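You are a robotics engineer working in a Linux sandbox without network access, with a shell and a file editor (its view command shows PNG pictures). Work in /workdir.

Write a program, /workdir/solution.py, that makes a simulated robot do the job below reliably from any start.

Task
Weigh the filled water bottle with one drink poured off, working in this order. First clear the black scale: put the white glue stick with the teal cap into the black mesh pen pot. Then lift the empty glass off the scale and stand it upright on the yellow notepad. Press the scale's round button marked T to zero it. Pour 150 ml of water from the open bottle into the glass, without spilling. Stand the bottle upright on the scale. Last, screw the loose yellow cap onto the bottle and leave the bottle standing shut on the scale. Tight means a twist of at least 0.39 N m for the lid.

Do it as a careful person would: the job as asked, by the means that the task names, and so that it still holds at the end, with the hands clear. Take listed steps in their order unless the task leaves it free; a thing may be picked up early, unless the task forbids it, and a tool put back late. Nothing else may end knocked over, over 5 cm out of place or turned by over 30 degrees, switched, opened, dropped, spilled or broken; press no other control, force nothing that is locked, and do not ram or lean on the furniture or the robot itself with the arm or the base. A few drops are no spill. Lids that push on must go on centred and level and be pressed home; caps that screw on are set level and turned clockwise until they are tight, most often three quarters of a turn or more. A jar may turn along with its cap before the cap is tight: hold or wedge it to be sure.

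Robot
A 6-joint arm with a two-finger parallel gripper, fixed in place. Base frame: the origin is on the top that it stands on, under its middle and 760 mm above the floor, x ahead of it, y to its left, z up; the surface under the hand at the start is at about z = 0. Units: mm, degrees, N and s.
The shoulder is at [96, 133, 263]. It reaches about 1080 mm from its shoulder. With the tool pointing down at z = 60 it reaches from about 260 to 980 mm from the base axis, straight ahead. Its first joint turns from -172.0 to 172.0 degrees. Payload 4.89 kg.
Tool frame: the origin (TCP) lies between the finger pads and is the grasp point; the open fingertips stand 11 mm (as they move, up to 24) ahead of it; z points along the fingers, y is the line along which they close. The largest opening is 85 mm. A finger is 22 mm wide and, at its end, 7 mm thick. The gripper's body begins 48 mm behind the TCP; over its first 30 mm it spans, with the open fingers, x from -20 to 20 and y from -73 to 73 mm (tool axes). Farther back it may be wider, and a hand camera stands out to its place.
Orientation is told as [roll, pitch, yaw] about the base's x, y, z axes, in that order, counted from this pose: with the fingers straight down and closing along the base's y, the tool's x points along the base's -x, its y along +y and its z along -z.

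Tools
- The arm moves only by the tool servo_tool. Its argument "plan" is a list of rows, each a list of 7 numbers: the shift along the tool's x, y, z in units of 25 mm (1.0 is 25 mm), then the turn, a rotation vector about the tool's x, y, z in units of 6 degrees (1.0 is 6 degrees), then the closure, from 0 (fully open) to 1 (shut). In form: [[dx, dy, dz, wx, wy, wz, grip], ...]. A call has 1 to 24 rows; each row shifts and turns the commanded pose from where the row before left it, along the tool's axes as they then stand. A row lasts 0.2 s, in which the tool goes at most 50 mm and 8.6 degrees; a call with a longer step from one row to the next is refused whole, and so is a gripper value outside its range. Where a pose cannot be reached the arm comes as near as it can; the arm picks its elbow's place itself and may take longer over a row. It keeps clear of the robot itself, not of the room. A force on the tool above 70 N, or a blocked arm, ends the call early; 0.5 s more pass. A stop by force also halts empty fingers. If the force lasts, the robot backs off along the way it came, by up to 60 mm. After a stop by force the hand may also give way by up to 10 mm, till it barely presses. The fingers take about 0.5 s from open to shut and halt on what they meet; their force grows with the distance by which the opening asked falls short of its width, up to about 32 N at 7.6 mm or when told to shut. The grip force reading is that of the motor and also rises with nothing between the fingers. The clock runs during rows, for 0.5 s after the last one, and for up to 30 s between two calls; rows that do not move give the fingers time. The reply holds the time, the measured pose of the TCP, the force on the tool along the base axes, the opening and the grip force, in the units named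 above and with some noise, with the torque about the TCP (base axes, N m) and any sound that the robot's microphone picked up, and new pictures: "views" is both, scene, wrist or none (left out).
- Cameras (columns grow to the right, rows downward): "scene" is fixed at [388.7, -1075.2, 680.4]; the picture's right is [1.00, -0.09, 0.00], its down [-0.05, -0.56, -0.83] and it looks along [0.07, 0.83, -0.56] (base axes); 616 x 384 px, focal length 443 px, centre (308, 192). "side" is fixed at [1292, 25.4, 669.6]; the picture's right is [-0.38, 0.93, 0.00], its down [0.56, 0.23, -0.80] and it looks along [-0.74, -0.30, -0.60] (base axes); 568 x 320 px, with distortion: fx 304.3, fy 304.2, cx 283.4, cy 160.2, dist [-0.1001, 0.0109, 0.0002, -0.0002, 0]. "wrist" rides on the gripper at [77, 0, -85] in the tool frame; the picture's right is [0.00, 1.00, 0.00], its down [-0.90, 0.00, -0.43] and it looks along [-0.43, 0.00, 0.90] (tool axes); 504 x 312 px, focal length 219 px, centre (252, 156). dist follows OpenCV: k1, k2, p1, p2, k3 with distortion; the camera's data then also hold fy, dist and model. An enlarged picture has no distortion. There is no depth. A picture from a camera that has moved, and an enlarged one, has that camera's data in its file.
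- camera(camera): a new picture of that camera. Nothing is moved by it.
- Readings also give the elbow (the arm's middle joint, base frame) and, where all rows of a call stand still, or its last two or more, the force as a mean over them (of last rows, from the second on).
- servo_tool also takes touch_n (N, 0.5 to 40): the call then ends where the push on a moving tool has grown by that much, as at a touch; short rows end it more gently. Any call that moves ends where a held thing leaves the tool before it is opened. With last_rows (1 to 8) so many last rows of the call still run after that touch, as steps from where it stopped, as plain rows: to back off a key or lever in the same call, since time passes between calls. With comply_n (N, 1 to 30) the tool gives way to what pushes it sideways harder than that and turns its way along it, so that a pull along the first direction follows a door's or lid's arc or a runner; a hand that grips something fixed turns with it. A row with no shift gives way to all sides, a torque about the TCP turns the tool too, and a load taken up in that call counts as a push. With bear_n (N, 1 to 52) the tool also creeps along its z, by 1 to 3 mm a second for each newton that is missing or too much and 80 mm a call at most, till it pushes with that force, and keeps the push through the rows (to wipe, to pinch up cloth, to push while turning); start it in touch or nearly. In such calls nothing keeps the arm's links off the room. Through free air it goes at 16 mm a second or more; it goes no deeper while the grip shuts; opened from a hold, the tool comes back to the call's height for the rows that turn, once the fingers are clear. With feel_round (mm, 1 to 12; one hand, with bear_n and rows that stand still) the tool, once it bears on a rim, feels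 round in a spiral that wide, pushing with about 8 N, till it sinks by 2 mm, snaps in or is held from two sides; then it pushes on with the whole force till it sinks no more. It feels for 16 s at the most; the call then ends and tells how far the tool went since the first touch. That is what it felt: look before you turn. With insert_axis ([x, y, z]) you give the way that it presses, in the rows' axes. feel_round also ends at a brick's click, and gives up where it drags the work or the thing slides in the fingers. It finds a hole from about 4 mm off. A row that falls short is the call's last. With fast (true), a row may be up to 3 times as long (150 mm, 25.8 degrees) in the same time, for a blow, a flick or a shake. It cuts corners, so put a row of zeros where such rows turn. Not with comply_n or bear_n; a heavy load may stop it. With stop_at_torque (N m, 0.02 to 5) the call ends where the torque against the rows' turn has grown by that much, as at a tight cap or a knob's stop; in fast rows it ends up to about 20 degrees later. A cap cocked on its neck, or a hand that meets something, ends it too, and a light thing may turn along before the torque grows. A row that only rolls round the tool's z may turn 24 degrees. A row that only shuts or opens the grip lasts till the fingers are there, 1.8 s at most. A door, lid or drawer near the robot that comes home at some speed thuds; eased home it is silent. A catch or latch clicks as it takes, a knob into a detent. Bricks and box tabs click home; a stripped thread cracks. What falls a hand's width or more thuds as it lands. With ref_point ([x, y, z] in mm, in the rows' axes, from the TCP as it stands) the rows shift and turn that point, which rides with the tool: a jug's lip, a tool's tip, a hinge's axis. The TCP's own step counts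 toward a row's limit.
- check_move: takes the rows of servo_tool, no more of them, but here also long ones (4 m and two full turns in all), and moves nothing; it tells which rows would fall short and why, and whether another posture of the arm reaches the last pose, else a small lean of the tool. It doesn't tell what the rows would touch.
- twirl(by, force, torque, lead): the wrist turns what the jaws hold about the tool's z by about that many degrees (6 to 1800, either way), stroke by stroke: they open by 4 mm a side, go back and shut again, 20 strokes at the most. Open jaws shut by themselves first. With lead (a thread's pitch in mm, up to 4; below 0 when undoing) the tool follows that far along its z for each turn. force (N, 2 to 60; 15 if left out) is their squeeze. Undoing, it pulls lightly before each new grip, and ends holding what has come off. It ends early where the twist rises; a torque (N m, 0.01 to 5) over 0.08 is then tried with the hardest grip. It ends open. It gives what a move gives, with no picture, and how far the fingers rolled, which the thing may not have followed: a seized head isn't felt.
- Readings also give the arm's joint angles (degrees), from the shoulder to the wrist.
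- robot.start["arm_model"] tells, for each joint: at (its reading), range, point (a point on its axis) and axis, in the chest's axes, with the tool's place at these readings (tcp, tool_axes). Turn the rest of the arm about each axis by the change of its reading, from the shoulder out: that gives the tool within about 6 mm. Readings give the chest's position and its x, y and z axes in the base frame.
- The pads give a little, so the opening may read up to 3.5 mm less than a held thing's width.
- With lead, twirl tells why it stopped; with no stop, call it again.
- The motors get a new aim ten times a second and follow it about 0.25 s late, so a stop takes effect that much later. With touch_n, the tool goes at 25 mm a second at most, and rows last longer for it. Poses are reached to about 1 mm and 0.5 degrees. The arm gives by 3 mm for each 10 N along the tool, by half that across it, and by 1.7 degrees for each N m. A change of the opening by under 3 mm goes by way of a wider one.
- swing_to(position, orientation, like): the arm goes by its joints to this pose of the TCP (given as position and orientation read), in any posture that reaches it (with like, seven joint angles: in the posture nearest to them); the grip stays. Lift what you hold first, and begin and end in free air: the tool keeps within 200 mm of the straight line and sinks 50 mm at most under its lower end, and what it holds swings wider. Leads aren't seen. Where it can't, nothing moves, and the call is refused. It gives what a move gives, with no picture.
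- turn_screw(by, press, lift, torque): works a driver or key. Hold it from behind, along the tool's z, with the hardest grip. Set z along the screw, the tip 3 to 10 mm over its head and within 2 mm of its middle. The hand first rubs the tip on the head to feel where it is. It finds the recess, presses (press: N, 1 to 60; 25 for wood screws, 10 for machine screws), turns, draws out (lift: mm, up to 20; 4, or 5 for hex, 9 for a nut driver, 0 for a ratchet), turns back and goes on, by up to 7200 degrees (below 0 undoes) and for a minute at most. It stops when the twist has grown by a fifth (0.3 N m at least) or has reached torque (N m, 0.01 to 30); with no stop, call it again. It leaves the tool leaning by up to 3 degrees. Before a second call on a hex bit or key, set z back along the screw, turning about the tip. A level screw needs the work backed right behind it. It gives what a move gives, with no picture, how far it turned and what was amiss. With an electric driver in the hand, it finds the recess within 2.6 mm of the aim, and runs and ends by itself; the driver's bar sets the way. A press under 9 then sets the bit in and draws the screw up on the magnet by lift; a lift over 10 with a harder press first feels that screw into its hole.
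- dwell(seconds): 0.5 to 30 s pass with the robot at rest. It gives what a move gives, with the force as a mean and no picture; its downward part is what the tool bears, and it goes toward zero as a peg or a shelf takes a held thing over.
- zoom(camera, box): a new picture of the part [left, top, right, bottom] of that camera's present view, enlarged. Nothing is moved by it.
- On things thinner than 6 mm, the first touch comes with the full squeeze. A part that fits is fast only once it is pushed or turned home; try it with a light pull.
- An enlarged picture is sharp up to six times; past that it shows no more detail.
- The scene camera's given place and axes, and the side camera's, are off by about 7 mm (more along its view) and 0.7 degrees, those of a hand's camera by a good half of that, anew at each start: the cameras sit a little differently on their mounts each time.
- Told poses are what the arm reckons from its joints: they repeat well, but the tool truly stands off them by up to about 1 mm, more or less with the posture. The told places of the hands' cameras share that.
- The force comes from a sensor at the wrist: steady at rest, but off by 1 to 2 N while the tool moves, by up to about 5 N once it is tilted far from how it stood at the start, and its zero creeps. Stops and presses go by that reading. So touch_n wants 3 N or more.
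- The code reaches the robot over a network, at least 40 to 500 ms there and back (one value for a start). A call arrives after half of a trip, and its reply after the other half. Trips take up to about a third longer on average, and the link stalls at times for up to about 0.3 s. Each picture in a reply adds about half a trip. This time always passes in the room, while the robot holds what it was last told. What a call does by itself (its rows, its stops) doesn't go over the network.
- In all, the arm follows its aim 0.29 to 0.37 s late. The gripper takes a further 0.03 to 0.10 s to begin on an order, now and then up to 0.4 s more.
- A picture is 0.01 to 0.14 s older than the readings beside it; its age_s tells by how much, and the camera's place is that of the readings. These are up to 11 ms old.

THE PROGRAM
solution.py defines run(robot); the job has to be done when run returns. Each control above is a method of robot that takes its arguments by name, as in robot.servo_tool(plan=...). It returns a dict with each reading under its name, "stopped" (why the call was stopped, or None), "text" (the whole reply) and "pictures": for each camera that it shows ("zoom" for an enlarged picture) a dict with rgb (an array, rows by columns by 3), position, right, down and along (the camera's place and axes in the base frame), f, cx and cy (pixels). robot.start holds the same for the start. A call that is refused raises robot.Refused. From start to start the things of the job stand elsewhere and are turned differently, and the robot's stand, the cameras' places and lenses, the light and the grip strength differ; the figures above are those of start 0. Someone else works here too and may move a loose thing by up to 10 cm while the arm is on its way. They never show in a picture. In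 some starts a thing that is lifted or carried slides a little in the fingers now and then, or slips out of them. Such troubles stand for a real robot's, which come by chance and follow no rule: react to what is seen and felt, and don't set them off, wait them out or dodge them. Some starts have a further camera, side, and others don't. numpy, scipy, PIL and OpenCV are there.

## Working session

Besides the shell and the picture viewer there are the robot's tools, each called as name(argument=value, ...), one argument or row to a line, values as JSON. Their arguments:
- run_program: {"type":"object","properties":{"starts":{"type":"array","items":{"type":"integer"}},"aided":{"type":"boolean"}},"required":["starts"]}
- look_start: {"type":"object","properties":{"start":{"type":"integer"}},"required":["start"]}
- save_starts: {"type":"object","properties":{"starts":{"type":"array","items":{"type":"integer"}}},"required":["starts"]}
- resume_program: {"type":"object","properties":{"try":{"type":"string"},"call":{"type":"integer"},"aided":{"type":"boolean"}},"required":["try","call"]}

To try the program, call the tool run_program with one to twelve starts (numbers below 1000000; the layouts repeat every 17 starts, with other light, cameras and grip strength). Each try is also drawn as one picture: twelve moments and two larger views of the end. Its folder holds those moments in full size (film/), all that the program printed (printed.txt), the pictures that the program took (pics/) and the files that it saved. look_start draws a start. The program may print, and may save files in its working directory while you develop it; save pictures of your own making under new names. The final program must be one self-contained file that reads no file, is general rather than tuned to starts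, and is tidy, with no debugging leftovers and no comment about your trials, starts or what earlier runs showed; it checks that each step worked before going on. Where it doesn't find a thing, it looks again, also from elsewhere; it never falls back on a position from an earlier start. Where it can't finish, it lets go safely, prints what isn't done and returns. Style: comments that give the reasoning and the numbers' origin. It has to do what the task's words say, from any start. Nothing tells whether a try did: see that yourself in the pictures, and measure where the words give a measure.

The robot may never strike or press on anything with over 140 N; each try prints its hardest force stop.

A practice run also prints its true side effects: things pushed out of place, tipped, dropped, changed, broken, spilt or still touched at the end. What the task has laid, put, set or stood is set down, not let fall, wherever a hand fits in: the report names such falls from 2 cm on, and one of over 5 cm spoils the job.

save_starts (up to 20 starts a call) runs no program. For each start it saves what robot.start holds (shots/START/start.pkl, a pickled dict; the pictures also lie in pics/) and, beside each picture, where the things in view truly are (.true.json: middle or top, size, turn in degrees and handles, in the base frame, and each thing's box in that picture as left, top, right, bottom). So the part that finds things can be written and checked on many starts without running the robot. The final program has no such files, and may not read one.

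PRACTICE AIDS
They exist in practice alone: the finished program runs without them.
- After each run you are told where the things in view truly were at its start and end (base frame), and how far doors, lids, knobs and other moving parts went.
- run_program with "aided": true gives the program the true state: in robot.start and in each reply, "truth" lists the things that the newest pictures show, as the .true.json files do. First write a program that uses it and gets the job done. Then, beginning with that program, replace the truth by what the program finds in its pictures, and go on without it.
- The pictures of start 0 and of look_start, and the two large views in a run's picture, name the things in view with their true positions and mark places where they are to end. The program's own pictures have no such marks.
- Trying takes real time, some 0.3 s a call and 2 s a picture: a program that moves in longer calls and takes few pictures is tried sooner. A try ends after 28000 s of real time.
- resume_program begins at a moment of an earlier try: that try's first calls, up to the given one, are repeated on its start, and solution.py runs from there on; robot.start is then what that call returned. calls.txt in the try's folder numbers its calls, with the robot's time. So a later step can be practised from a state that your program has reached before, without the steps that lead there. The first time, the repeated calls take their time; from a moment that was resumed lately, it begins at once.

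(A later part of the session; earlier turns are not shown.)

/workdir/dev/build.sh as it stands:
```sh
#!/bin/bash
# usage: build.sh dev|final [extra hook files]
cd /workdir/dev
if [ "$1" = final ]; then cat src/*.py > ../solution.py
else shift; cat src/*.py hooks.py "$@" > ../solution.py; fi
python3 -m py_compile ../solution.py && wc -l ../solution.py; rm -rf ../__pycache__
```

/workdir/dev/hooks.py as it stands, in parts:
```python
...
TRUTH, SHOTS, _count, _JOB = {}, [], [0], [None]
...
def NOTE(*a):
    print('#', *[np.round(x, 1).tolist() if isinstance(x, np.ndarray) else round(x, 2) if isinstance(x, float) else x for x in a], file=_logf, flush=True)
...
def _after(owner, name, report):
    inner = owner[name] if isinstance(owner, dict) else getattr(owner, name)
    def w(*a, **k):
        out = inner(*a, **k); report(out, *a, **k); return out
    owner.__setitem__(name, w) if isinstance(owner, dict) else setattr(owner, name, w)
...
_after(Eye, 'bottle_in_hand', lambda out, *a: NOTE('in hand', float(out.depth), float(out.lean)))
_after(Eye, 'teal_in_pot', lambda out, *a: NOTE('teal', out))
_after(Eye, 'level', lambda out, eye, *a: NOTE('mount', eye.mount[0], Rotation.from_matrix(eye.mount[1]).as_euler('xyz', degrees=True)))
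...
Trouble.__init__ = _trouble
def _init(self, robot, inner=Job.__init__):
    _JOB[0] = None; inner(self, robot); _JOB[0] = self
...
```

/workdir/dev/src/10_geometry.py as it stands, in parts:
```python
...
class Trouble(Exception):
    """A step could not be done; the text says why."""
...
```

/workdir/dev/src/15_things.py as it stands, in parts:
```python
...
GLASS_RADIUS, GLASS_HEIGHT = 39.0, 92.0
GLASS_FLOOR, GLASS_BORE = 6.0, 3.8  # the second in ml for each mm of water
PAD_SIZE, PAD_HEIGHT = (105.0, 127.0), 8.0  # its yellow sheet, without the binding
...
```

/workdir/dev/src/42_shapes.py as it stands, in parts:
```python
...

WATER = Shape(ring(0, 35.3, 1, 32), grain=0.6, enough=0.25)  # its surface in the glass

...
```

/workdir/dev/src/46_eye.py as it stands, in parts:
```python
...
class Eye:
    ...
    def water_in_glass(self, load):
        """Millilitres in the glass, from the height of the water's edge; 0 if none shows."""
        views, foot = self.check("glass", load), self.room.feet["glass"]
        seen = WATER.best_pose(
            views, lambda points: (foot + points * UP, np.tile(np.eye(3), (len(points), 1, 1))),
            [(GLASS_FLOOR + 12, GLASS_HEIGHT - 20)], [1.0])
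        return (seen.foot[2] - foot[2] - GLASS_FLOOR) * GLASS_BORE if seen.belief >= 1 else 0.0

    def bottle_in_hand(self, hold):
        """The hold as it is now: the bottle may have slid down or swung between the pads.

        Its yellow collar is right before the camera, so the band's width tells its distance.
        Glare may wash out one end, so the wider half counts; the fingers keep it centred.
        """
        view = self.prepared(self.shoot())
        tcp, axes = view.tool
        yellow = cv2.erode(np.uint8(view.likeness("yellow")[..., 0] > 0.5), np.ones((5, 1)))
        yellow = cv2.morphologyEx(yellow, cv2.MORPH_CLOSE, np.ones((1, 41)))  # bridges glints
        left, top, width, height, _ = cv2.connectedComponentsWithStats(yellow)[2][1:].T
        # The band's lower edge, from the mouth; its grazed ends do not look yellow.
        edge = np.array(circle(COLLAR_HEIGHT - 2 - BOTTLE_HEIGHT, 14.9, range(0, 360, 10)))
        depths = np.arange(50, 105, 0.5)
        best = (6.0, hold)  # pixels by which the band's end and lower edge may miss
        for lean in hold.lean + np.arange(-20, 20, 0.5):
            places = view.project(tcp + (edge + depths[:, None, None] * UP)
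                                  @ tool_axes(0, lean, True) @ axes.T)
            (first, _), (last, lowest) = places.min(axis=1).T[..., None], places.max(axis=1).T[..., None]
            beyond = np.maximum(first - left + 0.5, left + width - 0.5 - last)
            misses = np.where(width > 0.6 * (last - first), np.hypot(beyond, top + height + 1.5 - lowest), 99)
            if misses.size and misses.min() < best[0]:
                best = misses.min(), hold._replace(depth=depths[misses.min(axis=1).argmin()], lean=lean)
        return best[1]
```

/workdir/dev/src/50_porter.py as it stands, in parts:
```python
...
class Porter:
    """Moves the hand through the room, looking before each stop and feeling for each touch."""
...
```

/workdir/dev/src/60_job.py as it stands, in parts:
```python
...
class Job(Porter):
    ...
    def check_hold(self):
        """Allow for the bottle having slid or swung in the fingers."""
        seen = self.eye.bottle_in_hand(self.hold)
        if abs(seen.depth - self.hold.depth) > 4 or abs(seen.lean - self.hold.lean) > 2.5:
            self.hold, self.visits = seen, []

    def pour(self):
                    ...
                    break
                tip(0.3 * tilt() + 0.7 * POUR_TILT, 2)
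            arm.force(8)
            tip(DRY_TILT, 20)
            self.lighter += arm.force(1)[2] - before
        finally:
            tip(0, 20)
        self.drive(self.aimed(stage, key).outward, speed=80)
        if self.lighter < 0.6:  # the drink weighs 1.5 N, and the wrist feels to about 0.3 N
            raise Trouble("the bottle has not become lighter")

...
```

```bash
cd /workdir/dev; python3 - <<'E'
import re
def sub(f,a,b):
    s=open(f).read(); assert a in s,(f,a); open(f,'w').write(s.replace(a,b))
sub('src/15_things.py','GLASS_FLOOR, GLASS_BORE = 6.0, 3.8','GLASS_FLOOR, GLASS_BORE = 16.0, 3.8')
sub('src/42_shapes.py','grain=0.6, enough=0.25)','grain=0.6, enough=0.33)')
sub('src/60_job.py','> 4 or abs(seen.lean - self.hold.lean) > 2.5','> 5 or abs(seen.lean - self.hold.lean) > 3.5')
sub('src/60_job.py','''        if self.lighter < 0.6:  # the drink weighs 1.5 N, and the wrist feels to about 0.3 N
            raise Trouble("the bottle has not become lighter")''','''        if self.eye.water_in_glass(self.load) < 100 and self.lighter < 0.6:
            raise Trouble("the bottle has not become lighter")''')
sub('src/46_eye.py','''            (first, _), (last, lowest) = places.min(axis=1).T[..., None], places.max(axis=1).T[..., None]
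            beyond = np.maximum(first - left + 0.5, left + width - 0.5 - last)
            misses = np.where(width > 0.6 * (last - first), np.hypot(beyond, top + height + 1.5 - lowest), 99)
            if misses.size and misses.min() < best[0]:
                best = misses.min(), hold._replace(depth=depths[misses.min(axis=1).argmin()], lean=lean)
''','''            first, (last, lowest) = places[..., :1].min(axis=1), places.max(axis=1).T[..., None]
            misses = np.hypot(np.maximum(first - left + 0.5, left + width - 0.5 - last),
                              top + height + 1.5 - lowest)
            misses = np.where(width > 0.6 * (last - first), misses, 99).min(axis=1, initial=99)
            if misses.min() < best[0]:
                best = misses.min(), hold._replace(depth=depths[misses.argmin()], lean=lean)
''')
sub('hooks.py',"_after(Eye, 'teal_in_pot'","_after(Eye, 'water_in_glass', lambda out, *a: NOTE('water', float(out), 'lighter', float(_JOB[0].lighter)))\n_after(Eye, 'teal_in_pot'")
E
cat summ.py; cat v4.py; cat vz.py; cat data.py; ./build.sh dev
```

```text
import sys,re,numpy as np
for d in sys.argv[1:]:
    L=open(d.rstrip('/')+'/log.txt').read().split('\n'); print('==',d)
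    last=''; errs=[]; bel={}
    for i,l in enumerate(L):
        if re.match(r'\d+ [\d.]+ ',l): last=l
        m=re.match(r'# saw (\w+) .* belief ([\d.]+)(?: err \[(.*)\])?',l)
        if m:
            bel[m[1]]=min(bel.get(m[1],9),float(m[2]))
            if m[3]:
                e=np.hypot(*[float(x) for x in m[3].split(',')][:2])
                if e>4.5: print('   ',l[:100],'after',last[:9])
        m=re.match(r'#   moved (.*?) (\[.*?\]) -> (\[.*?\]) tilt (\d+)',l)
        if m and (np.linalg.norm(np.subtract(eval(m[2]),eval(m[3])))>7 or int(m[4])>2): print('   ',l[4:120],'| after',last[:50])
        if re.search('TROUBLE|CRASH|leant|blocked|thud|crack|held thing|feel_round|# weak',l): print('  ',l[:260])
    H=[re.search(r'held (.*?) (\[.*\]) tilt (\d+)',l) for l in L]; seen={}
    for m in H:
        if m:
            v=np.array(eval(m[2]))
            if m[1] in seen and np.linalg.norm(v-seen[m[1]])>2.5: print('    slid',m[1],seen[m[1]],'->',v,'tilt',m[3])
            seen[m[1]]=v
    print('   touch',*[l.split()[-1] for l in L if l.startswith('# touch')],'| hand',*[l[10:] .replace(' ','/') for l in L if l.startswith('# in hand')],'| belief',*['%s %.2f'%(k[:3],v) for k,v in bel.items()])
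    tw=[re.search(r' F (\S+) M \S+,(\S+) w',l) for l in L if ' sv  2 p' in l]
    print('   twist',*[m[2] for m in tw if float(m[1].split(',')[2])>30],'| dw',*[l.split(' F ')[1].split()[0].split(',')[2] for l in L if 'dw seconds=1 ' in l][::1],'|',last[:10])
from vz import *
import sys
ims=[];labs=[]
for run,tag in [a.split(':') for a in sys.argv[1:]]:
    L=load(run,tag)
    for w,z in zip(L[::2],L[1::2]):
        eye=mkeye(w['mount'],w['wood']); eye.room.feet=dict(w['feet']); eye.room.turns=dict(w['turns'])
        ld=bottle_load(Hold(*w['hold'])); views=[prep(eye,mkview(s),ld) for s in (w,z)]
        seen=eye.find('glass',views,tfoot(w,'glass') if 'tumbler' in w['truth'] else w['feet']['glass'],6); foot=seen.foot
        res=[]
        for r in (34.5,35.3,36):
            W=Shape(ring(0,r,1,32),grain=.6,enough=1)
            hs=np.arange(12,75,.5); f=W.edge_fit(views,foot+hs[:,None]*UP,np.tile(np.eye(3),(len(hs),1,1)),.6)
            k=f.argmax(); res.append('r%.1f h%.1f f%.2f 2nd %.2f'%(r,hs[k],f[k],f[np.abs(hs-hs[k])>5].max()))
        print(run,'%.2f'%seen.belief,*res,sep=' | ')
        ims.append(cv2.resize(draw(views[1],W,foot+hs[k]*UP),(504,312))); labs.append(run)
montage(ims,4,labels=labs,scale=.8)
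# offline harness: loads the sources into one namespace
from data import *
import glob as _g
def NOTE(*a): pass
def LOG(*a): pass
for _f in sorted(_g.glob('/workdir/dev/src/*.py')): exec(compile(open(_f).read(),_f,'exec'))
NOMINAL=(np.array([77,0,-84.1]),np.array([[0,1,0],[-.9029,0,-.4299],[-.4299,0,.9029]]).T)
def refmount(run):
    x=REF[run]; return NOMINAL[0]+NOMINAL[1]@x[:3], NOMINAL[1]@Ro.from_rotvec(x[3:6],degrees=True).as_matrix()
def tool_of(s):
    if 'exact' in s: return s['pose']
    p=s['pic']; R=np.array([p['right'],p['down'],p['along']],float).T
    U,_,V=np.linalg.svd(R@NOMINAL[1].T); return s['pose'][0],U@V
def mkview(s):
    v=View(s['pic'],tool_of(s)); v.s=s; return v
class FakeArm: width=85.2
def mkeye(mount=NOMINAL,wood=None):
    e=Eye.__new__(Eye); e.arm=FakeArm(); e.room=Room(); e.mount=mount; e.wood=wood; return e
def prep(eye,v,load=()):
    eye.arm.width=v.s['width']; return eye.prepared(v,load)
def mountvec(m): return np.r_[NOMINAL[1].T@(m[0]-NOMINAL[0]),Ro.from_matrix(NOMINAL[1].T@m[1]).as_rotvec(degrees=True)]
I3=np.eye(3)[None]
def draw(v,shape,foot,axes=None,k=1,img=None,col=(255,0,0),colours=True):
    if img is None: img=cv2.resize(v.rgb,None,fx=k,fy=k,interpolation=cv2.INTER_CUBIC) if k!=1 else v.rgb.copy()
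    ax=I3 if axes is None else axes[None]
    p,w,wt=shape.place(shape.edges,v,np.array([foot],float),ax)
    for u in v.project(p)[0]: cv2.circle(img,tuple(((u+.5)*k).astype(int).tolist()),1,col,-1)
    if colours:
      for name,marks in shape.colours.items():
        p,w,wt=shape.place(marks,v,np.array([foot],float),ax)
        for u,x in zip(v.project(p)[0],wt[0]): cv2.circle(img,tuple(((u+.5)*k).astype(int).tolist()),1,(0,255,0) if x>0 else (0,0,255),-1)
    return img
def tpos(s,name):
    f=tfoot(s,name)
    if name=='pad': f=f-10.5*heading(s['truth'][NAMES['pad']]['yaw']+90)
    return f
import pickle,glob,os,re,cv2,numpy as np
NAMES = dict(stick='glue stick', pot='empty pen pot', glass='tumbler', pad='small notepad', bottle='water bottle', cap='lid', scale='kitchen scale')
def load(run, tags=None):
    d=run if '/' in run else '/workdir/runs/'+run
    S=pickle.load(open(d+'/shots.pkl','rb'))
    F=sorted(glob.glob(d+'/pics/*.png'),key=lambda f:int(os.path.basename(f).split('_')[0]))
    F=[f for f in F if not os.path.basename(f).startswith('000_')]
    assert len(F)==len(S),(len(F),len(S))
    out=[]
    for s,f in zip(S,F):
        s['file']=f
        if tags is None or re.fullmatch(tags,s['tag']):
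            s['pic']['rgb']=cv2.imread(f)[:,:,::-1].copy(); out.append(s)
    return out
def montage(imgs,cols,path='/workdir/v/m.png',scale=1,labels=None):
    imgs=[np.dstack([i]*3) if i.ndim==2 else i for i in imgs]
    imgs=[cv2.resize(np.clip(i,0,255).astype(np.uint8),None,fx=scale,fy=scale,interpolation=cv2.INTER_AREA if scale<1 else cv2.INTER_CUBIC) if scale!=1 else np.clip(i,0,255).astype(np.uint8) for i in imgs]
    h=max(i.shape[0] for i in imgs); w=max(i.shape[1] for i in imgs)
    M=np.zeros((h*((len(imgs)+cols-1)//cols),w*cols,3),np.uint8)
    for k,i in enumerate(imgs):
        y,x=k//cols*h,k%cols*w; M[y:y+i.shape[0],x:x+i.shape[1]]=i
        if labels: cv2.putText(M,str(labels[k]),(x+2,y+12),cv2.FONT_HERSHEY_SIMPLEX,.42,(255,0,255),1,cv2.LINE_AA)
    cv2.imwrite(path,M[:,:,::-1])
from scipy.spatial.transform import Rotation as Ro
RUNS=['013_start0','012_start1']+['013_start%d'%i for i in range(2,9)]
REF=pickle.load(open('/workdir/dev/refcal.pkl','rb')) if os.path.exists('/workdir/dev/refcal.pkl') else {}
def truecam(run,p):
    x=REF[run]; R=np.array([p['right'],p['down'],p['along']],float).T
    return np.array(p['position'])+R@x[:3], R@Ro.from_rotvec(x[3:6],degrees=True).as_matrix()
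def tfoot(s,name):
    t=s['truth'][NAMES[name]]; return np.array([t['centre'][0],t['centre'][1],t['foot_top_z'][0]],float)
np.set_printoptions(linewidth=200,suppress=True)
_tf=tfoot
def tfoot(s,name):
    if name=='scale' and 'kitchen scale pan' in s['truth']: return np.array(s['truth']['kitchen scale pan']['top'])-[0,18,18]
    return _tf(s,name)
1752 ../solution.py
```

```bash
cd /workdir/dev; python3 - <<'E'
s=open('hooks.py').read()
s=s.replace('''def _init(self''','''def _free(self, inner=Porter.free_hand):
    inner(self)
    self.arm.robot.camera(camera='scene')
Porter.free_hand = _free
def _init(self''')
open('hooks.py','w').write(s)
E
./build.sh dev
```

```text
1756 ../solution.py
```

run_program(
  starts=[17,18,19,20,21,22,23,24,25,26,27,28],
  aided=true,
)

```text
start 17: the program did not end by itself; ended at 46 s after 36 calls; force stops 0; side effects: none; picture: runs/017_start17/film.png
truly, at the start (base frame, mm): glue stick middle [608.0, -277.0, 67.0], turned 17.0 degrees; empty pen pot middle [916.0, -439.0, 49.0], turned -174.0 degrees; tumbler middle [679.0, -415.0, 64.0], turned -112.0 degrees; small notepad middle [880.0, -228.0, 4.0], turned 179.0 degrees; kitchen scale tare button middle [705.0, -451.0, 19.0], slid to -0.0 (shut 0.0, open 2.0); water bottle middle [192.0, -394.0, 107.0], turned 92.0 degrees; kitchen scale pan top [650.0, -347.0, 18.0], turned 0.0 degrees; thank you stamp middle [465.0, -120.0, 35.0], turned -27.0 degrees; purple flower stamp middle [421.0, -8.0, 26.0], turned 75.0 degrees; well done stamp middle [460.0, -190.0, 35.0], turned 14.0 degrees; blank sheet middle [675.0, -85.0, 0.0], its own corners [[570.0, -233.0, 0.0], [780.0, -234.0, 0.0], [780.0, 63.0, 0.0], [570.0, 63.0, 0.0]], 100%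 lying open
truly, at the end (base frame, mm): glue stick middle [608.0, -277.0, 67.0], turned 17.0 degrees; empty pen pot middle [916.0, -439.0, 49.0], turned -174.0 degrees; tumbler middle [679.0, -415.0, 64.0], turned -112.0 degrees; small notepad middle [880.0, -228.0, 4.0], turned 179.0 degrees; kitchen scale tare button middle [705.0, -451.0, 19.0], slid to -0.0 (shut 0.0, open 2.0); water bottle middle [192.0, -394.0, 107.0], turned 92.0 degrees; kitchen scale pan top [650.0, -347.0, 18.0], turned 0.0 degrees; kitchen scale middle [650.0, -365.0, 9.0], turned 0.0 degrees
truly, parts that move: kitchen scale tare button slides from 0 (shut) to 2 (open) mm: -0 at the start, -0 to -0 on the way, -0 at the end

start 18: the program ran to its end; ended at 435 s after 183 calls; force stops 0; side effects: none; picture: runs/017_start18/film.png
truly, at the start (base frame, mm): glue stick middle [582.0, -413.0, 67.0], turned -108.0 degrees; empty pen pot middle [949.0, -427.0, 49.0], turned 53.0 degrees; tumbler middle [613.0, -329.0, 64.0], turned -73.0 degrees; small notepad middle [875.0, -135.0, 4.0], turned 3.0 degrees; kitchen scale tare button middle [705.0, -451.0, 19.0], slid to -0.0 (shut 0.0, open 2.0); water bottle middle [314.0, -426.0, 107.0], turned 149.0 degrees; kitchen scale pan top [650.0, -347.0, 18.0], turned 0.0 degrees; well done stamp middle [460.0, -190.0, 35.0], turned 14.0 degrees; thank you stamp middle [465.0, -120.0, 35.0], turned -27.0 degrees; lid of the green ink pad middle [350.0, -165.0, 10.0], turned -3.0 degrees; green ink pad middle [348.0, -165.0, 6.0], turned -3.0 degrees; lid middle [280.0, -340.0, 7.0], turned 0.0 degrees
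truly, at the end (base frame, mm): glue stick middle [952.0, -428.0, 53.0], turned 142.0 degrees; empty pen pot middle [949.0, -427.0, 49.0], turned 53.0 degrees; tumbler middle [877.0, -146.0, 54.0], turned -43.0 degrees; small notepad middle [875.0, -135.0, 4.0], turned 3.0 degrees; kitchen scale tare button middle [705.0, -451.0, 19.0], slid to -0.0 (shut 0.0, open 2.0); water bottle middle [651.0, -348.0, 125.0], turned 133.0 degrees; kitchen scale pan top [650.0, -347.0, 18.0], turned 0.0 degrees; lid middle [651.0, -348.0, 228.0], turned -121.0 degrees; kitchen scale middle [650.0, -365.0, 9.0], turned 0.0 degrees; well done stamp middle [460.0, -190.0, 35.0], turned 14.0 degrees; blank sheet middle [675.0, -85.0, 0.0], its own corners [[570.0, -233.0, 0.0], [780.0, -234.0, 0.0], [780.0, 63.0, 0.0], [570.0, 63.0, 0.0]], 100% lying open; thank you stamp middle [465.0, -120.0, 35.0], turned -27.0 degrees
truly, parts that move: kitchen scale tare button slides from 0 (shut) to 2 (open) mm: -0 at the start, -0 to 1.5 on the way, -0 at the end; spray bottle trigger turns from 0 (shut) to 20 (open) degrees: -0 at the start, -0 to -0 on the way, -0 at the end; desk lamp switch slides from 0 (shut) to 2 (open) mm: -0 at the start, -0 to -0 on the way, -0 at the end
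All done.

start 19: the program ran to its end; ended at 742 s after 366 calls; force stops 0; side effects: none; picture: runs/017_start19/film.png
truly, at the start (base frame, mm): glue stick middle [614.0, -277.0, 67.0], turned 170.0 degrees; empty pen pot middle [936.0, -315.0, 49.0], turned 48.0 degrees; tumbler middle [559.0, -374.0, 64.0], turned -172.0 degrees; small notepad middle [795.0, -282.0, 4.0], turned -4.0 degrees; kitchen scale tare button middle [655.0, -451.0, 19.0], slid to -0.0 (shut 0.0, open 2.0); water bottle middle [331.0, -295.0, 107.0], turned -157.0 degrees; kitchen scale pan top [600.0, -347.0, 18.0], turned 0.0 degrees; purple flower stamp middle [371.0, -8.0, 26.0], turned 75.0 degrees; blue moon stamp middle [319.0, 8.0, 26.0], turned 50.0 degrees; stamp tray middle [320.0, 0.0, 9.0], turned 0.0 degrees; thank you stamp middle [415.0, -120.0, 35.0], turned -27.0 degrees; orange sun stamp middle [267.0, -8.0, 26.0], turned 25.0 degrees
truly, at the end (base frame, mm): glue stick middle [937.0, -316.0, 53.0], turned -151.0 degrees; empty pen pot middle [936.0, -315.0, 49.0], turned 48.0 degrees; tumbler middle [795.0, -293.0, 54.0], turned -160.0 degrees; small notepad middle [795.0, -282.0, 4.0], turned -4.0 degrees; kitchen scale tare button middle [655.0, -451.0, 19.0], slid to -0.0 (shut 0.0, open 2.0); water bottle middle [580.0, -339.0, 125.0], turned -75.0 degrees; kitchen scale pan top [600.0, -347.0, 18.0], turned 0.0 degrees; lid middle [382.0, -335.0, 7.0], turned 17.0 degrees; well done stamp middle [410.0, -190.0, 35.0], turned 14.0 degrees; lid of the green ink pad middle [300.0, -165.0, 10.0], turned -3.0 degrees; green ink pad middle [298.0, -165.0, 6.0], turned -3.0 degrees; thank you stamp middle [415.0, -120.0, 35.0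], turned -27.0 degrees; kitchen scale middle [600.0, -365.0, 9.0], turned 0.0 degrees; lid of the red ink pad middle [180.0, -160.0, 10.0], turned 4.0 degrees; red ink pad middle [178.0, -160.0, 6.0], turned 4.0 degrees; purple flower stamp middle [371.0, -8.0, 26.0], turned 75.0 degrees
truly, parts that move: kitchen scale tare button slides from 0 (shut) to 2 (open) mm: -0 at the start, -0 to 1.4 on the way, -0 at the end; spray bottle trigger turns from 0 (shut) to 20 (open) degrees: -0 at the start, -0 to -0 on the way, -0 at the end
Trouble: what was held has left the fingers
Trouble: what was held has left the fingers
Trouble: the cap did not go down over the neck
Trouble: the cap did not go down over the neck
Trouble: the cap did not go down over the neck
Not done: screwing the cap tight

start 20: the program ran to its end; ended at 352 s after 184 calls; force stops 0; side effects: none; picture: runs/017_start20/film.png
truly, at the start (base frame, mm): glue stick middle [611.0, -272.0, 67.0], turned 7.0 degrees; empty pen pot middle [997.0, -387.0, 49.0], turned 0.0 degrees; tumbler middle [622.0, -353.0, 64.0], turned 97.0 degrees; small notepad middle [875.0, -135.0, 4.0], turned 3.0 degrees; kitchen scale tare button middle [705.0, -451.0, 19.0], slid to -0.0 (shut 0.0, open 2.0); water bottle middle [174.0, -397.0, 107.0], turned 89.0 degrees; kitchen scale pan top [650.0, -347.0, 18.0], turned 0.0 degrees; lid middle [280.0, -340.0, 7.0], turned 0.0 degrees
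truly, at the end (base frame, mm): glue stick middle [1002.0, -389.0, 53.0], turned 57.0 degrees; empty pen pot middle [997.0, -387.0, 49.0], turned 0.0 degrees; tumbler middle [876.0, -146.0, 54.0], turned 117.0 degrees; small notepad middle [875.0, -135.0, 4.0], turned 3.0 degrees; kitchen scale tare button middle [705.0, -451.0, 19.0], slid to -0.0 (shut 0.0, open 2.0); water bottle middle [651.0, -347.0, 125.0], turned 106.0 degrees; kitchen scale pan top [650.0, -347.0, 18.0], turned 0.0 degrees; lid middle [651.0, -347.0, 228.0], turned -120.0 degrees; kitchen scale middle [650.0, -365.0, 9.0], turned 0.0 degrees; well done stamp middle [460.0, -190.0, 35.0], turned 14.0 degrees; blank sheet middle [675.0, -85.0, 0.0], its own corners [[570.0, -233.0, 0.0], [780.0, -234.0, 0.0], [780.0, 63.0, 0.0], [570.0, 63.0, 0.0]], 100% lying open; thank you stamp middle [465.0, -120.0, 35.0], turned -27.0 degrees
truly, parts that move: kitchen scale tare button slides from 0 (shut) to 2 (open) mm: -0 at the start, -0 to 1.5 on the way, -0 at the end; spray bottle trigger turns from 0 (shut) to 20 (open) degrees: -0 at the start, -0 to -0 on the way, -0 at the end; desk lamp switch slides from 0 (shut) to 2 (open) mm: -0 at the start, -0 to -0 on the way, -0 at the end
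All done.

start 21: the program ran to its end; ended at 350 s after 178 calls; force stops 0; side effects: none; picture: runs/017_start21/film.png
truly, at the start (base frame, mm): glue stick middle [688.0, -345.0, 67.0], turned -126.0 degrees; empty pen pot middle [1069.0, -378.0, 49.0], turned 31.0 degrees; tumbler middle [640.0, -249.0, 64.0], turned 74.0 degrees; small notepad middle [875.0, -85.0, 4.0], turned 3.0 degrees; kitchen scale tare button middle [705.0, -401.0, 19.0], slid to -0.0 (shut 0.0, open 2.0); water bottle middle [166.0, -307.0, 107.0], turned -105.0 degrees; kitchen scale pan top [650.0, -297.0, 18.0], turned 0.0 degrees; well done stamp middle [460.0, -140.0, 35.0], turned 14.0 degrees; thank you stamp middle [465.0, -70.0, 35.0], turned -27.0 degrees; lid of the green ink pad middle [350.0, -115.0, 10.0], turned -3.0 degrees; green ink pad middle [348.0, -115.0, 6.0], turned -3.0 degrees; kitchen scale middle [650.0, -315.0, 9.0], turned 0.0 degrees; purple flower stamp middle [421.0, 42.0, 26.0], turned 75.0 degrees; blank sheet middle [675.0, -35.0, 0.0], its own corners [[570.0, -183.0, 0.0], [780.0, -184.0, 0.0], [780.0, 113.0, 0.0], [570.0, 113.0, 0.0]], 100% lying open
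truly, at the end (base frame, mm): glue stick middle [1062.0, -376.0, 53.0], turned 144.0 degrees; empty pen pot middle [1069.0, -378.0, 49.0], turned 31.0 degrees; tumbler middle [876.0, -95.0, 54.0], turned 95.0 degrees; small notepad middle [875.0, -85.0, 4.0], turned 3.0 degrees; kitchen scale tare button middle [705.0, -401.0, 19.0], slid to -0.0 (shut 0.0, open 2.0); water bottle middle [652.0, -298.0, 125.0], turned -177.0 degrees; kitchen scale pan top [650.0, -297.0, 18.0], turned 0.0 degrees; lid middle [652.0, -298.0, 228.0], turned -121.0 degrees; kitchen scale middle [650.0, -315.0, 9.0], turned 0.0 degrees; well done stamp middle [460.0, -140.0, 35.0], turned 14.0 degrees; blank sheet middle [675.0, -35.0, 0.0], its own corners [[570.0, -183.0, 0.0], [780.0, -184.0, 0.0], [780.0, 113.0, 0.0], [570.0, 113.0, 0.0]], 100% lying open; thank you stamp middle [465.0, -70.0, 35.0], turned -27.0 degrees
truly, parts that move: kitchen scale tare button slides from 0 (shut) to 2 (open) mm: -0 at the start, -0 to 1.6 on the way, -0 at the end; spray bottle trigger turns from 0 (shut) to 20 (open) degrees: -0 at the start, -0 to -0 on the way, -0 at the end; desk lamp switch slides from 0 (shut) to 2 (open) mm: -0 at the start, -0 to -0 on the way, -0 at the end
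All done.

start 22: the program ran to its end; ended at 316 s after 173 calls; force stops 0; side effects: none; picture: runs/017_start22/film.png
truly, at the start (base frame, mm): glue stick middle [619.0, -375.0, 67.0], turned -166.0 degrees; empty pen pot middle [1059.0, -286.0, 49.0], turned -58.0 degrees; tumbler middle [624.0, -254.0, 64.0], turned -36.0 degrees; small notepad middle [825.0, -85.0, 4.0], turned 3.0 degrees; kitchen scale tare button middle [655.0, -401.0, 19.0], slid to -0.0 (shut 0.0, open 2.0); water bottle middle [445.0, -310.0, 107.0], turned -26.0 degrees; kitchen scale pan top [600.0, -297.0, 18.0], turned 0.0 degrees; pen middle [650.0, 160.0, 5.0], turned 4.0 degrees; marker pen middle [650.0, 215.0, 9.0], turned -3.0 degrees; purple flower stamp middle [371.0, 42.0, 26.0], turned 75.0 degrees; blank sheet middle [625.0, -35.0, 0.0], its own corners [[520.0, -183.0, 0.0], [730.0, -184.0, 0.0], [730.0, 113.0, 0.0], [520.0, 113.0, 0.0]], 100% lying open; pencil middle [640.0, 280.0, 4.0], turned 2.0 degrees; thank you stamp middle [415.0, -70.0, 35.0], turned -27.0 degrees; blue moon stamp middle [319.0, 58.0, 26.0], turned 50.0 degrees; stamp tray middle [320.0, 50.0, 9.0], turned 0.0 degrees; well done stamp middle [410.0, -140.0, 35.0], turned 14.0 degrees
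truly, at the end (base frame, mm): glue stick middle [1005.0, -215.0, 13.0], turned 117.0 degrees; empty pen pot middle [1059.0, -286.0, 49.0], turned -58.0 degrees; tumbler middle [624.0, -254.0, 64.0], turned -36.0 degrees; small notepad middle [825.0, -85.0, 4.0], turned 3.0 degrees; kitchen scale tare button middle [655.0, -401.0, 19.0], slid to -0.0 (shut 0.0, open 2.0); water bottle middle [445.0, -310.0, 107.0], turned -26.0 degrees; kitchen scale pan top [600.0, -297.0, 18.0], turned 0.0 degrees; well done stamp middle [410.0, -140.0, 35.0], turned 14.0 degrees; thank you stamp middle [415.0, -70.0, 35.0], turned -27.0 degrees
truly, parts that move: kitchen scale tare button slides from 0 (shut) to 2 (open) mm: -0 at the start, -0 to -0 on the way, -0 at the end; spray bottle trigger turns from 0 (shut) to 20 (open) degrees: -0 at the start, -0 to -0 on the way, -0 at the end; desk lamp switch slides from 0 (shut) to 2 (open) mm: -0 at the start, -0 to -0 on the way, -0 at the end
Trouble: what was held has left the fingers
Trouble: not to be found: stick
Trouble: not to be found: stick
Trouble: not to be found: stick
Not done: the glue stick into the pen pot; the glass onto the notepad; zeroing the scale; pouring 150 ml; the bottle onto the scale; screwing the cap tight

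start 23: the program ran to its end; ended at 369 s after 178 calls; force stops 0; side effects: none; picture: runs/017_start23/film.png
truly, at the start (base frame, mm): glue stick middle [686.0, -390.0, 67.0], turned 101.0 degrees; empty pen pot middle [827.0, -421.0, 49.0], turned -88.0 degrees; tumbler middle [611.0, -298.0, 64.0], turned -114.0 degrees; small notepad middle [875.0, -135.0, 4.0], turned 3.0 degrees; kitchen scale tare button middle [705.0, -451.0, 19.0], slid to -0.0 (shut 0.0, open 2.0); water bottle middle [364.0, -293.0, 107.0], turned 138.0 degrees; kitchen scale pan top [650.0, -347.0, 18.0], turned 0.0 degrees; lid middle [280.0, -340.0, 7.0], turned 0.0 degrees
truly, at the end (base frame, mm): glue stick middle [826.0, -419.0, 53.0], turned 101.0 degrees; empty pen pot middle [827.0, -421.0, 49.0], turned -88.0 degrees; tumbler middle [876.0, -146.0, 54.0], turned -94.0 degrees; small notepad middle [875.0, -135.0, 4.0], turned 3.0 degrees; kitchen scale tare button middle [705.0, -451.0, 19.0], slid to -0.0 (shut 0.0, open 2.0); water bottle middle [650.0, -348.0, 125.0], turned 34.0 degrees; kitchen scale pan top [650.0, -347.0, 18.0], turned 0.0 degrees; lid middle [650.0, -348.0, 228.0], turned -122.0 degrees; kitchen scale middle [650.0, -365.0, 9.0], turned 0.0 degrees; well done stamp middle [460.0, -190.0, 35.0], turned 14.0 degrees; blank sheet middle [675.0, -85.0, 0.0], its own corners [[570.0, -233.0, 0.0], [780.0, -234.0, 0.0], [780.0, 63.0, 0.0], [570.0, 63.0, 0.0]], 100% lying open; thank you stamp middle [465.0, -120.0, 35.0], turned -27.0 degrees
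truly, parts that move: kitchen scale tare button slides from 0 (shut) to 2 (open) mm: -0 at the start, -0 to 1.6 on the way, -0 at the end; spray bottle trigger turns from 0 (shut) to 20 (open) degrees: -0 at the start, -0 to -0 on the way, -0 at the end; desk lamp switch slides from 0 (shut) to 2 (open) mm: -0 at the start, -0 to -0 on the way, -0 at the end
All done.

start 24: the program ran to its end; ended at 367 s after 183 calls; force stops 0; side effects: none; picture: runs/017_start24/film.png
truly, at the start (base frame, mm): glue stick middle [683.0, -389.0, 67.0], turned -39.0 degrees; empty pen pot middle [924.0, -375.0, 49.0], turned -179.0 degrees; tumbler middle [610.0, -379.0, 64.0], turned 84.0 degrees; small notepad middle [875.0, -135.0, 4.0], turned 3.0 degrees; kitchen scale tare button middle [705.0, -451.0, 19.0], slid to -0.0 (shut 0.0, open 2.0); water bottle middle [360.0, -368.0, 107.0], turned 141.0 degrees; kitchen scale pan top [650.0, -347.0, 18.0], turned 0.0 degrees; lid middle [280.0, -340.0, 7.0], turned 0.0 degrees
truly, at the end (base frame, mm): glue stick middle [924.0, -375.0, 53.0], turned 121.0 degrees; empty pen pot middle [924.0, -375.0, 49.0], turned -179.0 degrees; tumbler middle [875.0, -146.0, 54.0], turned 145.0 degrees; small notepad middle [875.0, -135.0, 4.0], turned 3.0 degrees; kitchen scale tare button middle [705.0, -451.0, 19.0], slid to -0.0 (shut 0.0, open 2.0); water bottle middle [650.0, -347.0, 125.0], turned 128.0 degrees; kitchen scale pan top [650.0, -347.0, 18.0], turned 0.0 degrees; lid middle [650.0, -347.0, 228.0], turned -91.0 degrees; kitchen scale middle [650.0, -365.0, 9.0], turned 0.0 degrees; well done stamp middle [460.0, -190.0, 35.0], turned 14.0 degrees; blank sheet middle [675.0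, -85.0, 0.0], its own corners [[570.0, -233.0, 0.0], [780.0, -234.0, 0.0], [780.0, 63.0, 0.0], [570.0, 63.0, 0.0]], 100% lying open; thank you stamp middle [465.0, -120.0, 35.0], turned -27.0 degrees
truly, parts that move: kitchen scale tare button slides from 0 (shut) to 2 (open) mm: -0 at the start, -0 to 1.6 on the way, -0 at the end; desk lamp switch slides from 0 (shut) to 2 (open) mm: -0 at the start, -0 to -0 on the way, -0 at the end; spray bottle trigger turns from 0 (shut) to 20 (open) degrees: -0 at the start, -0 to -0 on the way, -0 at the end
All done.

start 25: the program ran to its end; ended at 735 s after 378 calls; force stops 12, the hardest at 70 N; side effects: water bottle tipped; picture: runs/017_start25/film.png
truly, at the start (base frame, mm): glue stick middle [671.0, -422.0, 67.0], turned -78.0 degrees; empty pen pot middle [821.0, -384.0, 49.0], turned -142.0 degrees; tumbler middle [629.0, -328.0, 64.0], turned 118.0 degrees; small notepad middle [976.0, -337.0, 4.0], turned 79.0 degrees; kitchen scale tare button middle [705.0, -451.0, 19.0], slid to -0.0 (shut 0.0, open 2.0); water bottle middle [508.0, -466.0, 107.0], turned 18.0 degrees; kitchen scale pan top [650.0, -347.0, 18.0], turned 0.0 degrees
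truly, at the end (base frame, mm): glue stick middle [822.0, -385.0, 53.0], turned -67.0 degrees; empty pen pot middle [823.0, -387.0, 49.0], turned -142.0 degrees; tumbler middle [986.0, -339.0, 54.0], turned 125.0 degrees; small notepad middle [976.0, -337.0, 4.0], turned 79.0 degrees; kitchen scale tare button middle [706.0, -452.0, 19.0], slid to -0.0 (shut 0.0, open 2.0); water bottle middle [818.0, -296.0, 31.0], turned -41.0 degrees; kitchen scale pan top [652.0, -347.0, 18.0], turned 0.0 degrees; kitchen scale middle [651.0, -365.0, 9.0], turned 0.0 degrees; lid middle [748.0, -373.0, 30.0], turned 138.0 degrees; well done stamp middle [460.0, -190.0, 35.0], turned 14.0 degrees; thank you stamp middle [465.0, -120.0, 35.0], turned -27.0 degrees; blank sheet middle [675.0, -85.0, 0.0], its own corners [[570.0, -233.0, 0.0], [780.0, -234.0, 0.0], [780.0, 63.0, 0.0], [570.0, 63.0, 0.0]], 100% lying open; lid of the green ink pad middle [350.0, -165.0, 10.0], turned -3.0 degrees; green ink pad middle [348.0, -165.0, 6.0], turned -3.0 degrees; sticky notes middle [1000.0, -185.0, 5.0], turned -17.0 degrees
truly, parts that move: kitchen scale tare button slides from 0 (shut) to 2 (open) mm: -0 at the start, -0 to 1.5 on the way, -0 at the end; spray bottle trigger turns from 0 (shut) to 20 (open) degrees: -0 at the start, -0 to -0 on the way, -0 at the end; desk lamp switch slides from 0 (shut) to 2 (open) mm: -0 at the start, -0 to -0 on the way, -0 at the end
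All done.

start 26: the program ran to its end; ended at 378 s after 178 calls; force stops 0; side effects: none; picture: runs/017_start26/film.png
truly, at the start (base frame, mm): glue stick middle [646.0, -350.0, 67.0], turned 53.0 degrees; empty pen pot middle [1051.0, -310.0, 49.0], turned 160.0 degrees; tumbler middle [562.0, -259.0, 64.0], turned -137.0 degrees; small notepad middle [825.0, -85.0, 4.0], turned 3.0 degrees; kitchen scale tare button middle [655.0, -401.0, 19.0], slid to -0.0 (shut 0.0, open 2.0); water bottle middle [437.0, -253.0, 107.0], turned -139.0 degrees; kitchen scale pan top [600.0, -297.0, 18.0], turned 0.0 degrees; kitchen scale middle [600.0, -315.0, 9.0], turned 0.0 degrees; well done stamp middle [410.0, -140.0, 35.0], turned 14.0 degrees
truly, at the end (base frame, mm): glue stick middle [1043.0, -310.0, 53.0], turned -57.0 degrees; empty pen pot middle [1051.0, -310.0, 49.0], turned 160.0 degrees; tumbler middle [825.0, -96.0, 54.0], turned -37.0 degrees; small notepad middle [825.0, -85.0, 4.0], turned 3.0 degrees; kitchen scale tare button middle [655.0, -401.0, 19.0], slid to -0.0 (shut 0.0, open 2.0); water bottle middle [602.0, -298.0, 125.0], turned 130.0 degrees; kitchen scale pan top [600.0, -297.0, 18.0], turned 0.0 degrees; lid middle [602.0, -298.0, 228.0], turned -119.0 degrees; kitchen scale middle [600.0, -315.0, 9.0], turned 0.0 degrees; well done stamp middle [410.0, -140.0, 35.0], turned 14.0 degrees; blank sheet middle [625.0, -35.0, 0.0], its own corners [[520.0, -183.0, 0.0], [730.0, -184.0, 0.0], [730.0, 113.0, 0.0], [520.0, 113.0, 0.0]], 100% lying open; thank you stamp middle [415.0, -70.0, 35.0], turned -27.0 degrees
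truly, parts that move: kitchen scale tare button slides from 0 (shut) to 2 (open) mm: -0 at the start, -0 to 1.6 on the way, -0 at the end; spray bottle trigger turns from 0 (shut) to 20 (open) degrees: -0 at the start, -0 to -0 on the way, -0 at the end; desk lamp switch slides from 0 (shut) to 2 (open) mm: -0 at the start, -0 to -0 on the way, -0 at the end
All done.

start 27: the program ran to its end; ended at 357 s after 180 calls; force stops 0; side effects: none; picture: runs/017_start27/film.png
truly, at the start (base frame, mm): glue stick middle [596.0, -241.0, 67.0], turned -121.0 degrees; empty pen pot middle [747.0, -290.0, 49.0], turned 90.0 degrees; tumbler middle [552.0, -358.0, 64.0], turned 107.0 degrees; small notepad middle [825.0, -85.0, 4.0], turned 3.0 degrees; kitchen scale tare button middle [655.0, -401.0, 19.0], slid to -0.0 (shut 0.0, open 2.0); water bottle middle [316.0, -243.0, 107.0], turned 49.0 degrees; kitchen scale pan top [600.0, -297.0, 18.0], turned 0.0 degrees
truly, at the end (base frame, mm): glue stick middle [747.0, -289.0, 53.0], turned -111.0 degrees; empty pen pot middle [747.0, -290.0, 49.0], turned 90.0 degrees; tumbler middle [826.0, -96.0, 54.0], turned 157.0 degrees; small notepad middle [825.0, -85.0, 4.0], turned 3.0 degrees; kitchen scale tare button middle [655.0, -401.0, 19.0], slid to -0.0 (shut 0.0, open 2.0); water bottle middle [602.0, -298.0, 125.0], turned 36.0 degrees; kitchen scale pan top [600.0, -297.0, 18.0], turned 0.0 degrees; lid middle [602.0, -298.0, 228.0], turned -121.0 degrees; kitchen scale middle [600.0, -315.0, 9.0], turned 0.0 degrees; well done stamp middle [410.0, -140.0, 35.0], turned 14.0 degrees; thank you stamp middle [415.0, -70.0, 35.0], turned -27.0 degrees; blank sheet middle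 [625.0, -35.0, 0.0], its own corners [[520.0, -183.0, 0.0], [730.0, -184.0, 0.0], [730.0, 113.0, 0.0], [520.0, 113.0, 0.0]], 100% lying open
truly, parts that move: kitchen scale tare button slides from 0 (shut) to 2 (open) mm: -0 at the start, -0 to 1.5 on the way, -0 at the end; spray bottle trigger turns from 0 (shut) to 20 (open) degrees: -0 at the start, -0 to -0 on the way, -0 at the end; desk lamp switch slides from 0 (shut) to 2 (open) mm: -0 at the start, -0 to -0 on the way, -0 at the end
All done.

start 28: the program did not end by itself; ended at 42 s after 36 calls; force stops 0; side effects: none; picture: runs/017_start28/film.png
truly, at the start (base frame, mm): glue stick middle [696.0, -330.0, 67.0], turned -82.0 degrees; empty pen pot middle [814.0, -432.0, 49.0], turned 85.0 degrees; tumbler middle [619.0, -396.0, 64.0], turned 103.0 degrees; small notepad middle [886.0, -305.0, 4.0], turned -93.0 degrees; kitchen scale tare button middle [705.0, -451.0, 19.0], slid to -0.0 (shut 0.0, open 2.0); water bottle middle [364.0, -435.0, 107.0], turned 139.0 degrees; kitchen scale pan top [650.0, -347.0, 18.0], turned 0.0 degrees; thank you stamp middle [465.0, -120.0, 35.0], turned -27.0 degrees; purple flower stamp middle [421.0, -8.0, 26.0], turned 75.0 degrees; well done stamp middle [460.0, -190.0, 35.0], turned 14.0 degrees
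truly, at the end (base frame, mm): glue stick middle [696.0, -330.0, 67.0], turned -82.0 degrees; empty pen pot middle [814.0, -432.0, 49.0], turned 85.0 degrees; tumbler middle [619.0, -396.0, 64.0], turned 103.0 degrees; small notepad middle [886.0, -305.0, 4.0], turned -93.0 degrees; kitchen scale tare button middle [705.0, -451.0, 19.0], slid to -0.0 (shut 0.0, open 2.0); water bottle middle [364.0, -435.0, 107.0], turned 139.0 degrees; kitchen scale pan top [650.0, -347.0, 18.0], turned 0.0 degrees; kitchen scale middle [650.0, -365.0, 9.0], turned 0.0 degrees
truly, parts that move: kitchen scale tare button slides from 0 (shut) to 2 (open) mm: -0 at the start, -0 to -0 on the way, -0 at the end
```

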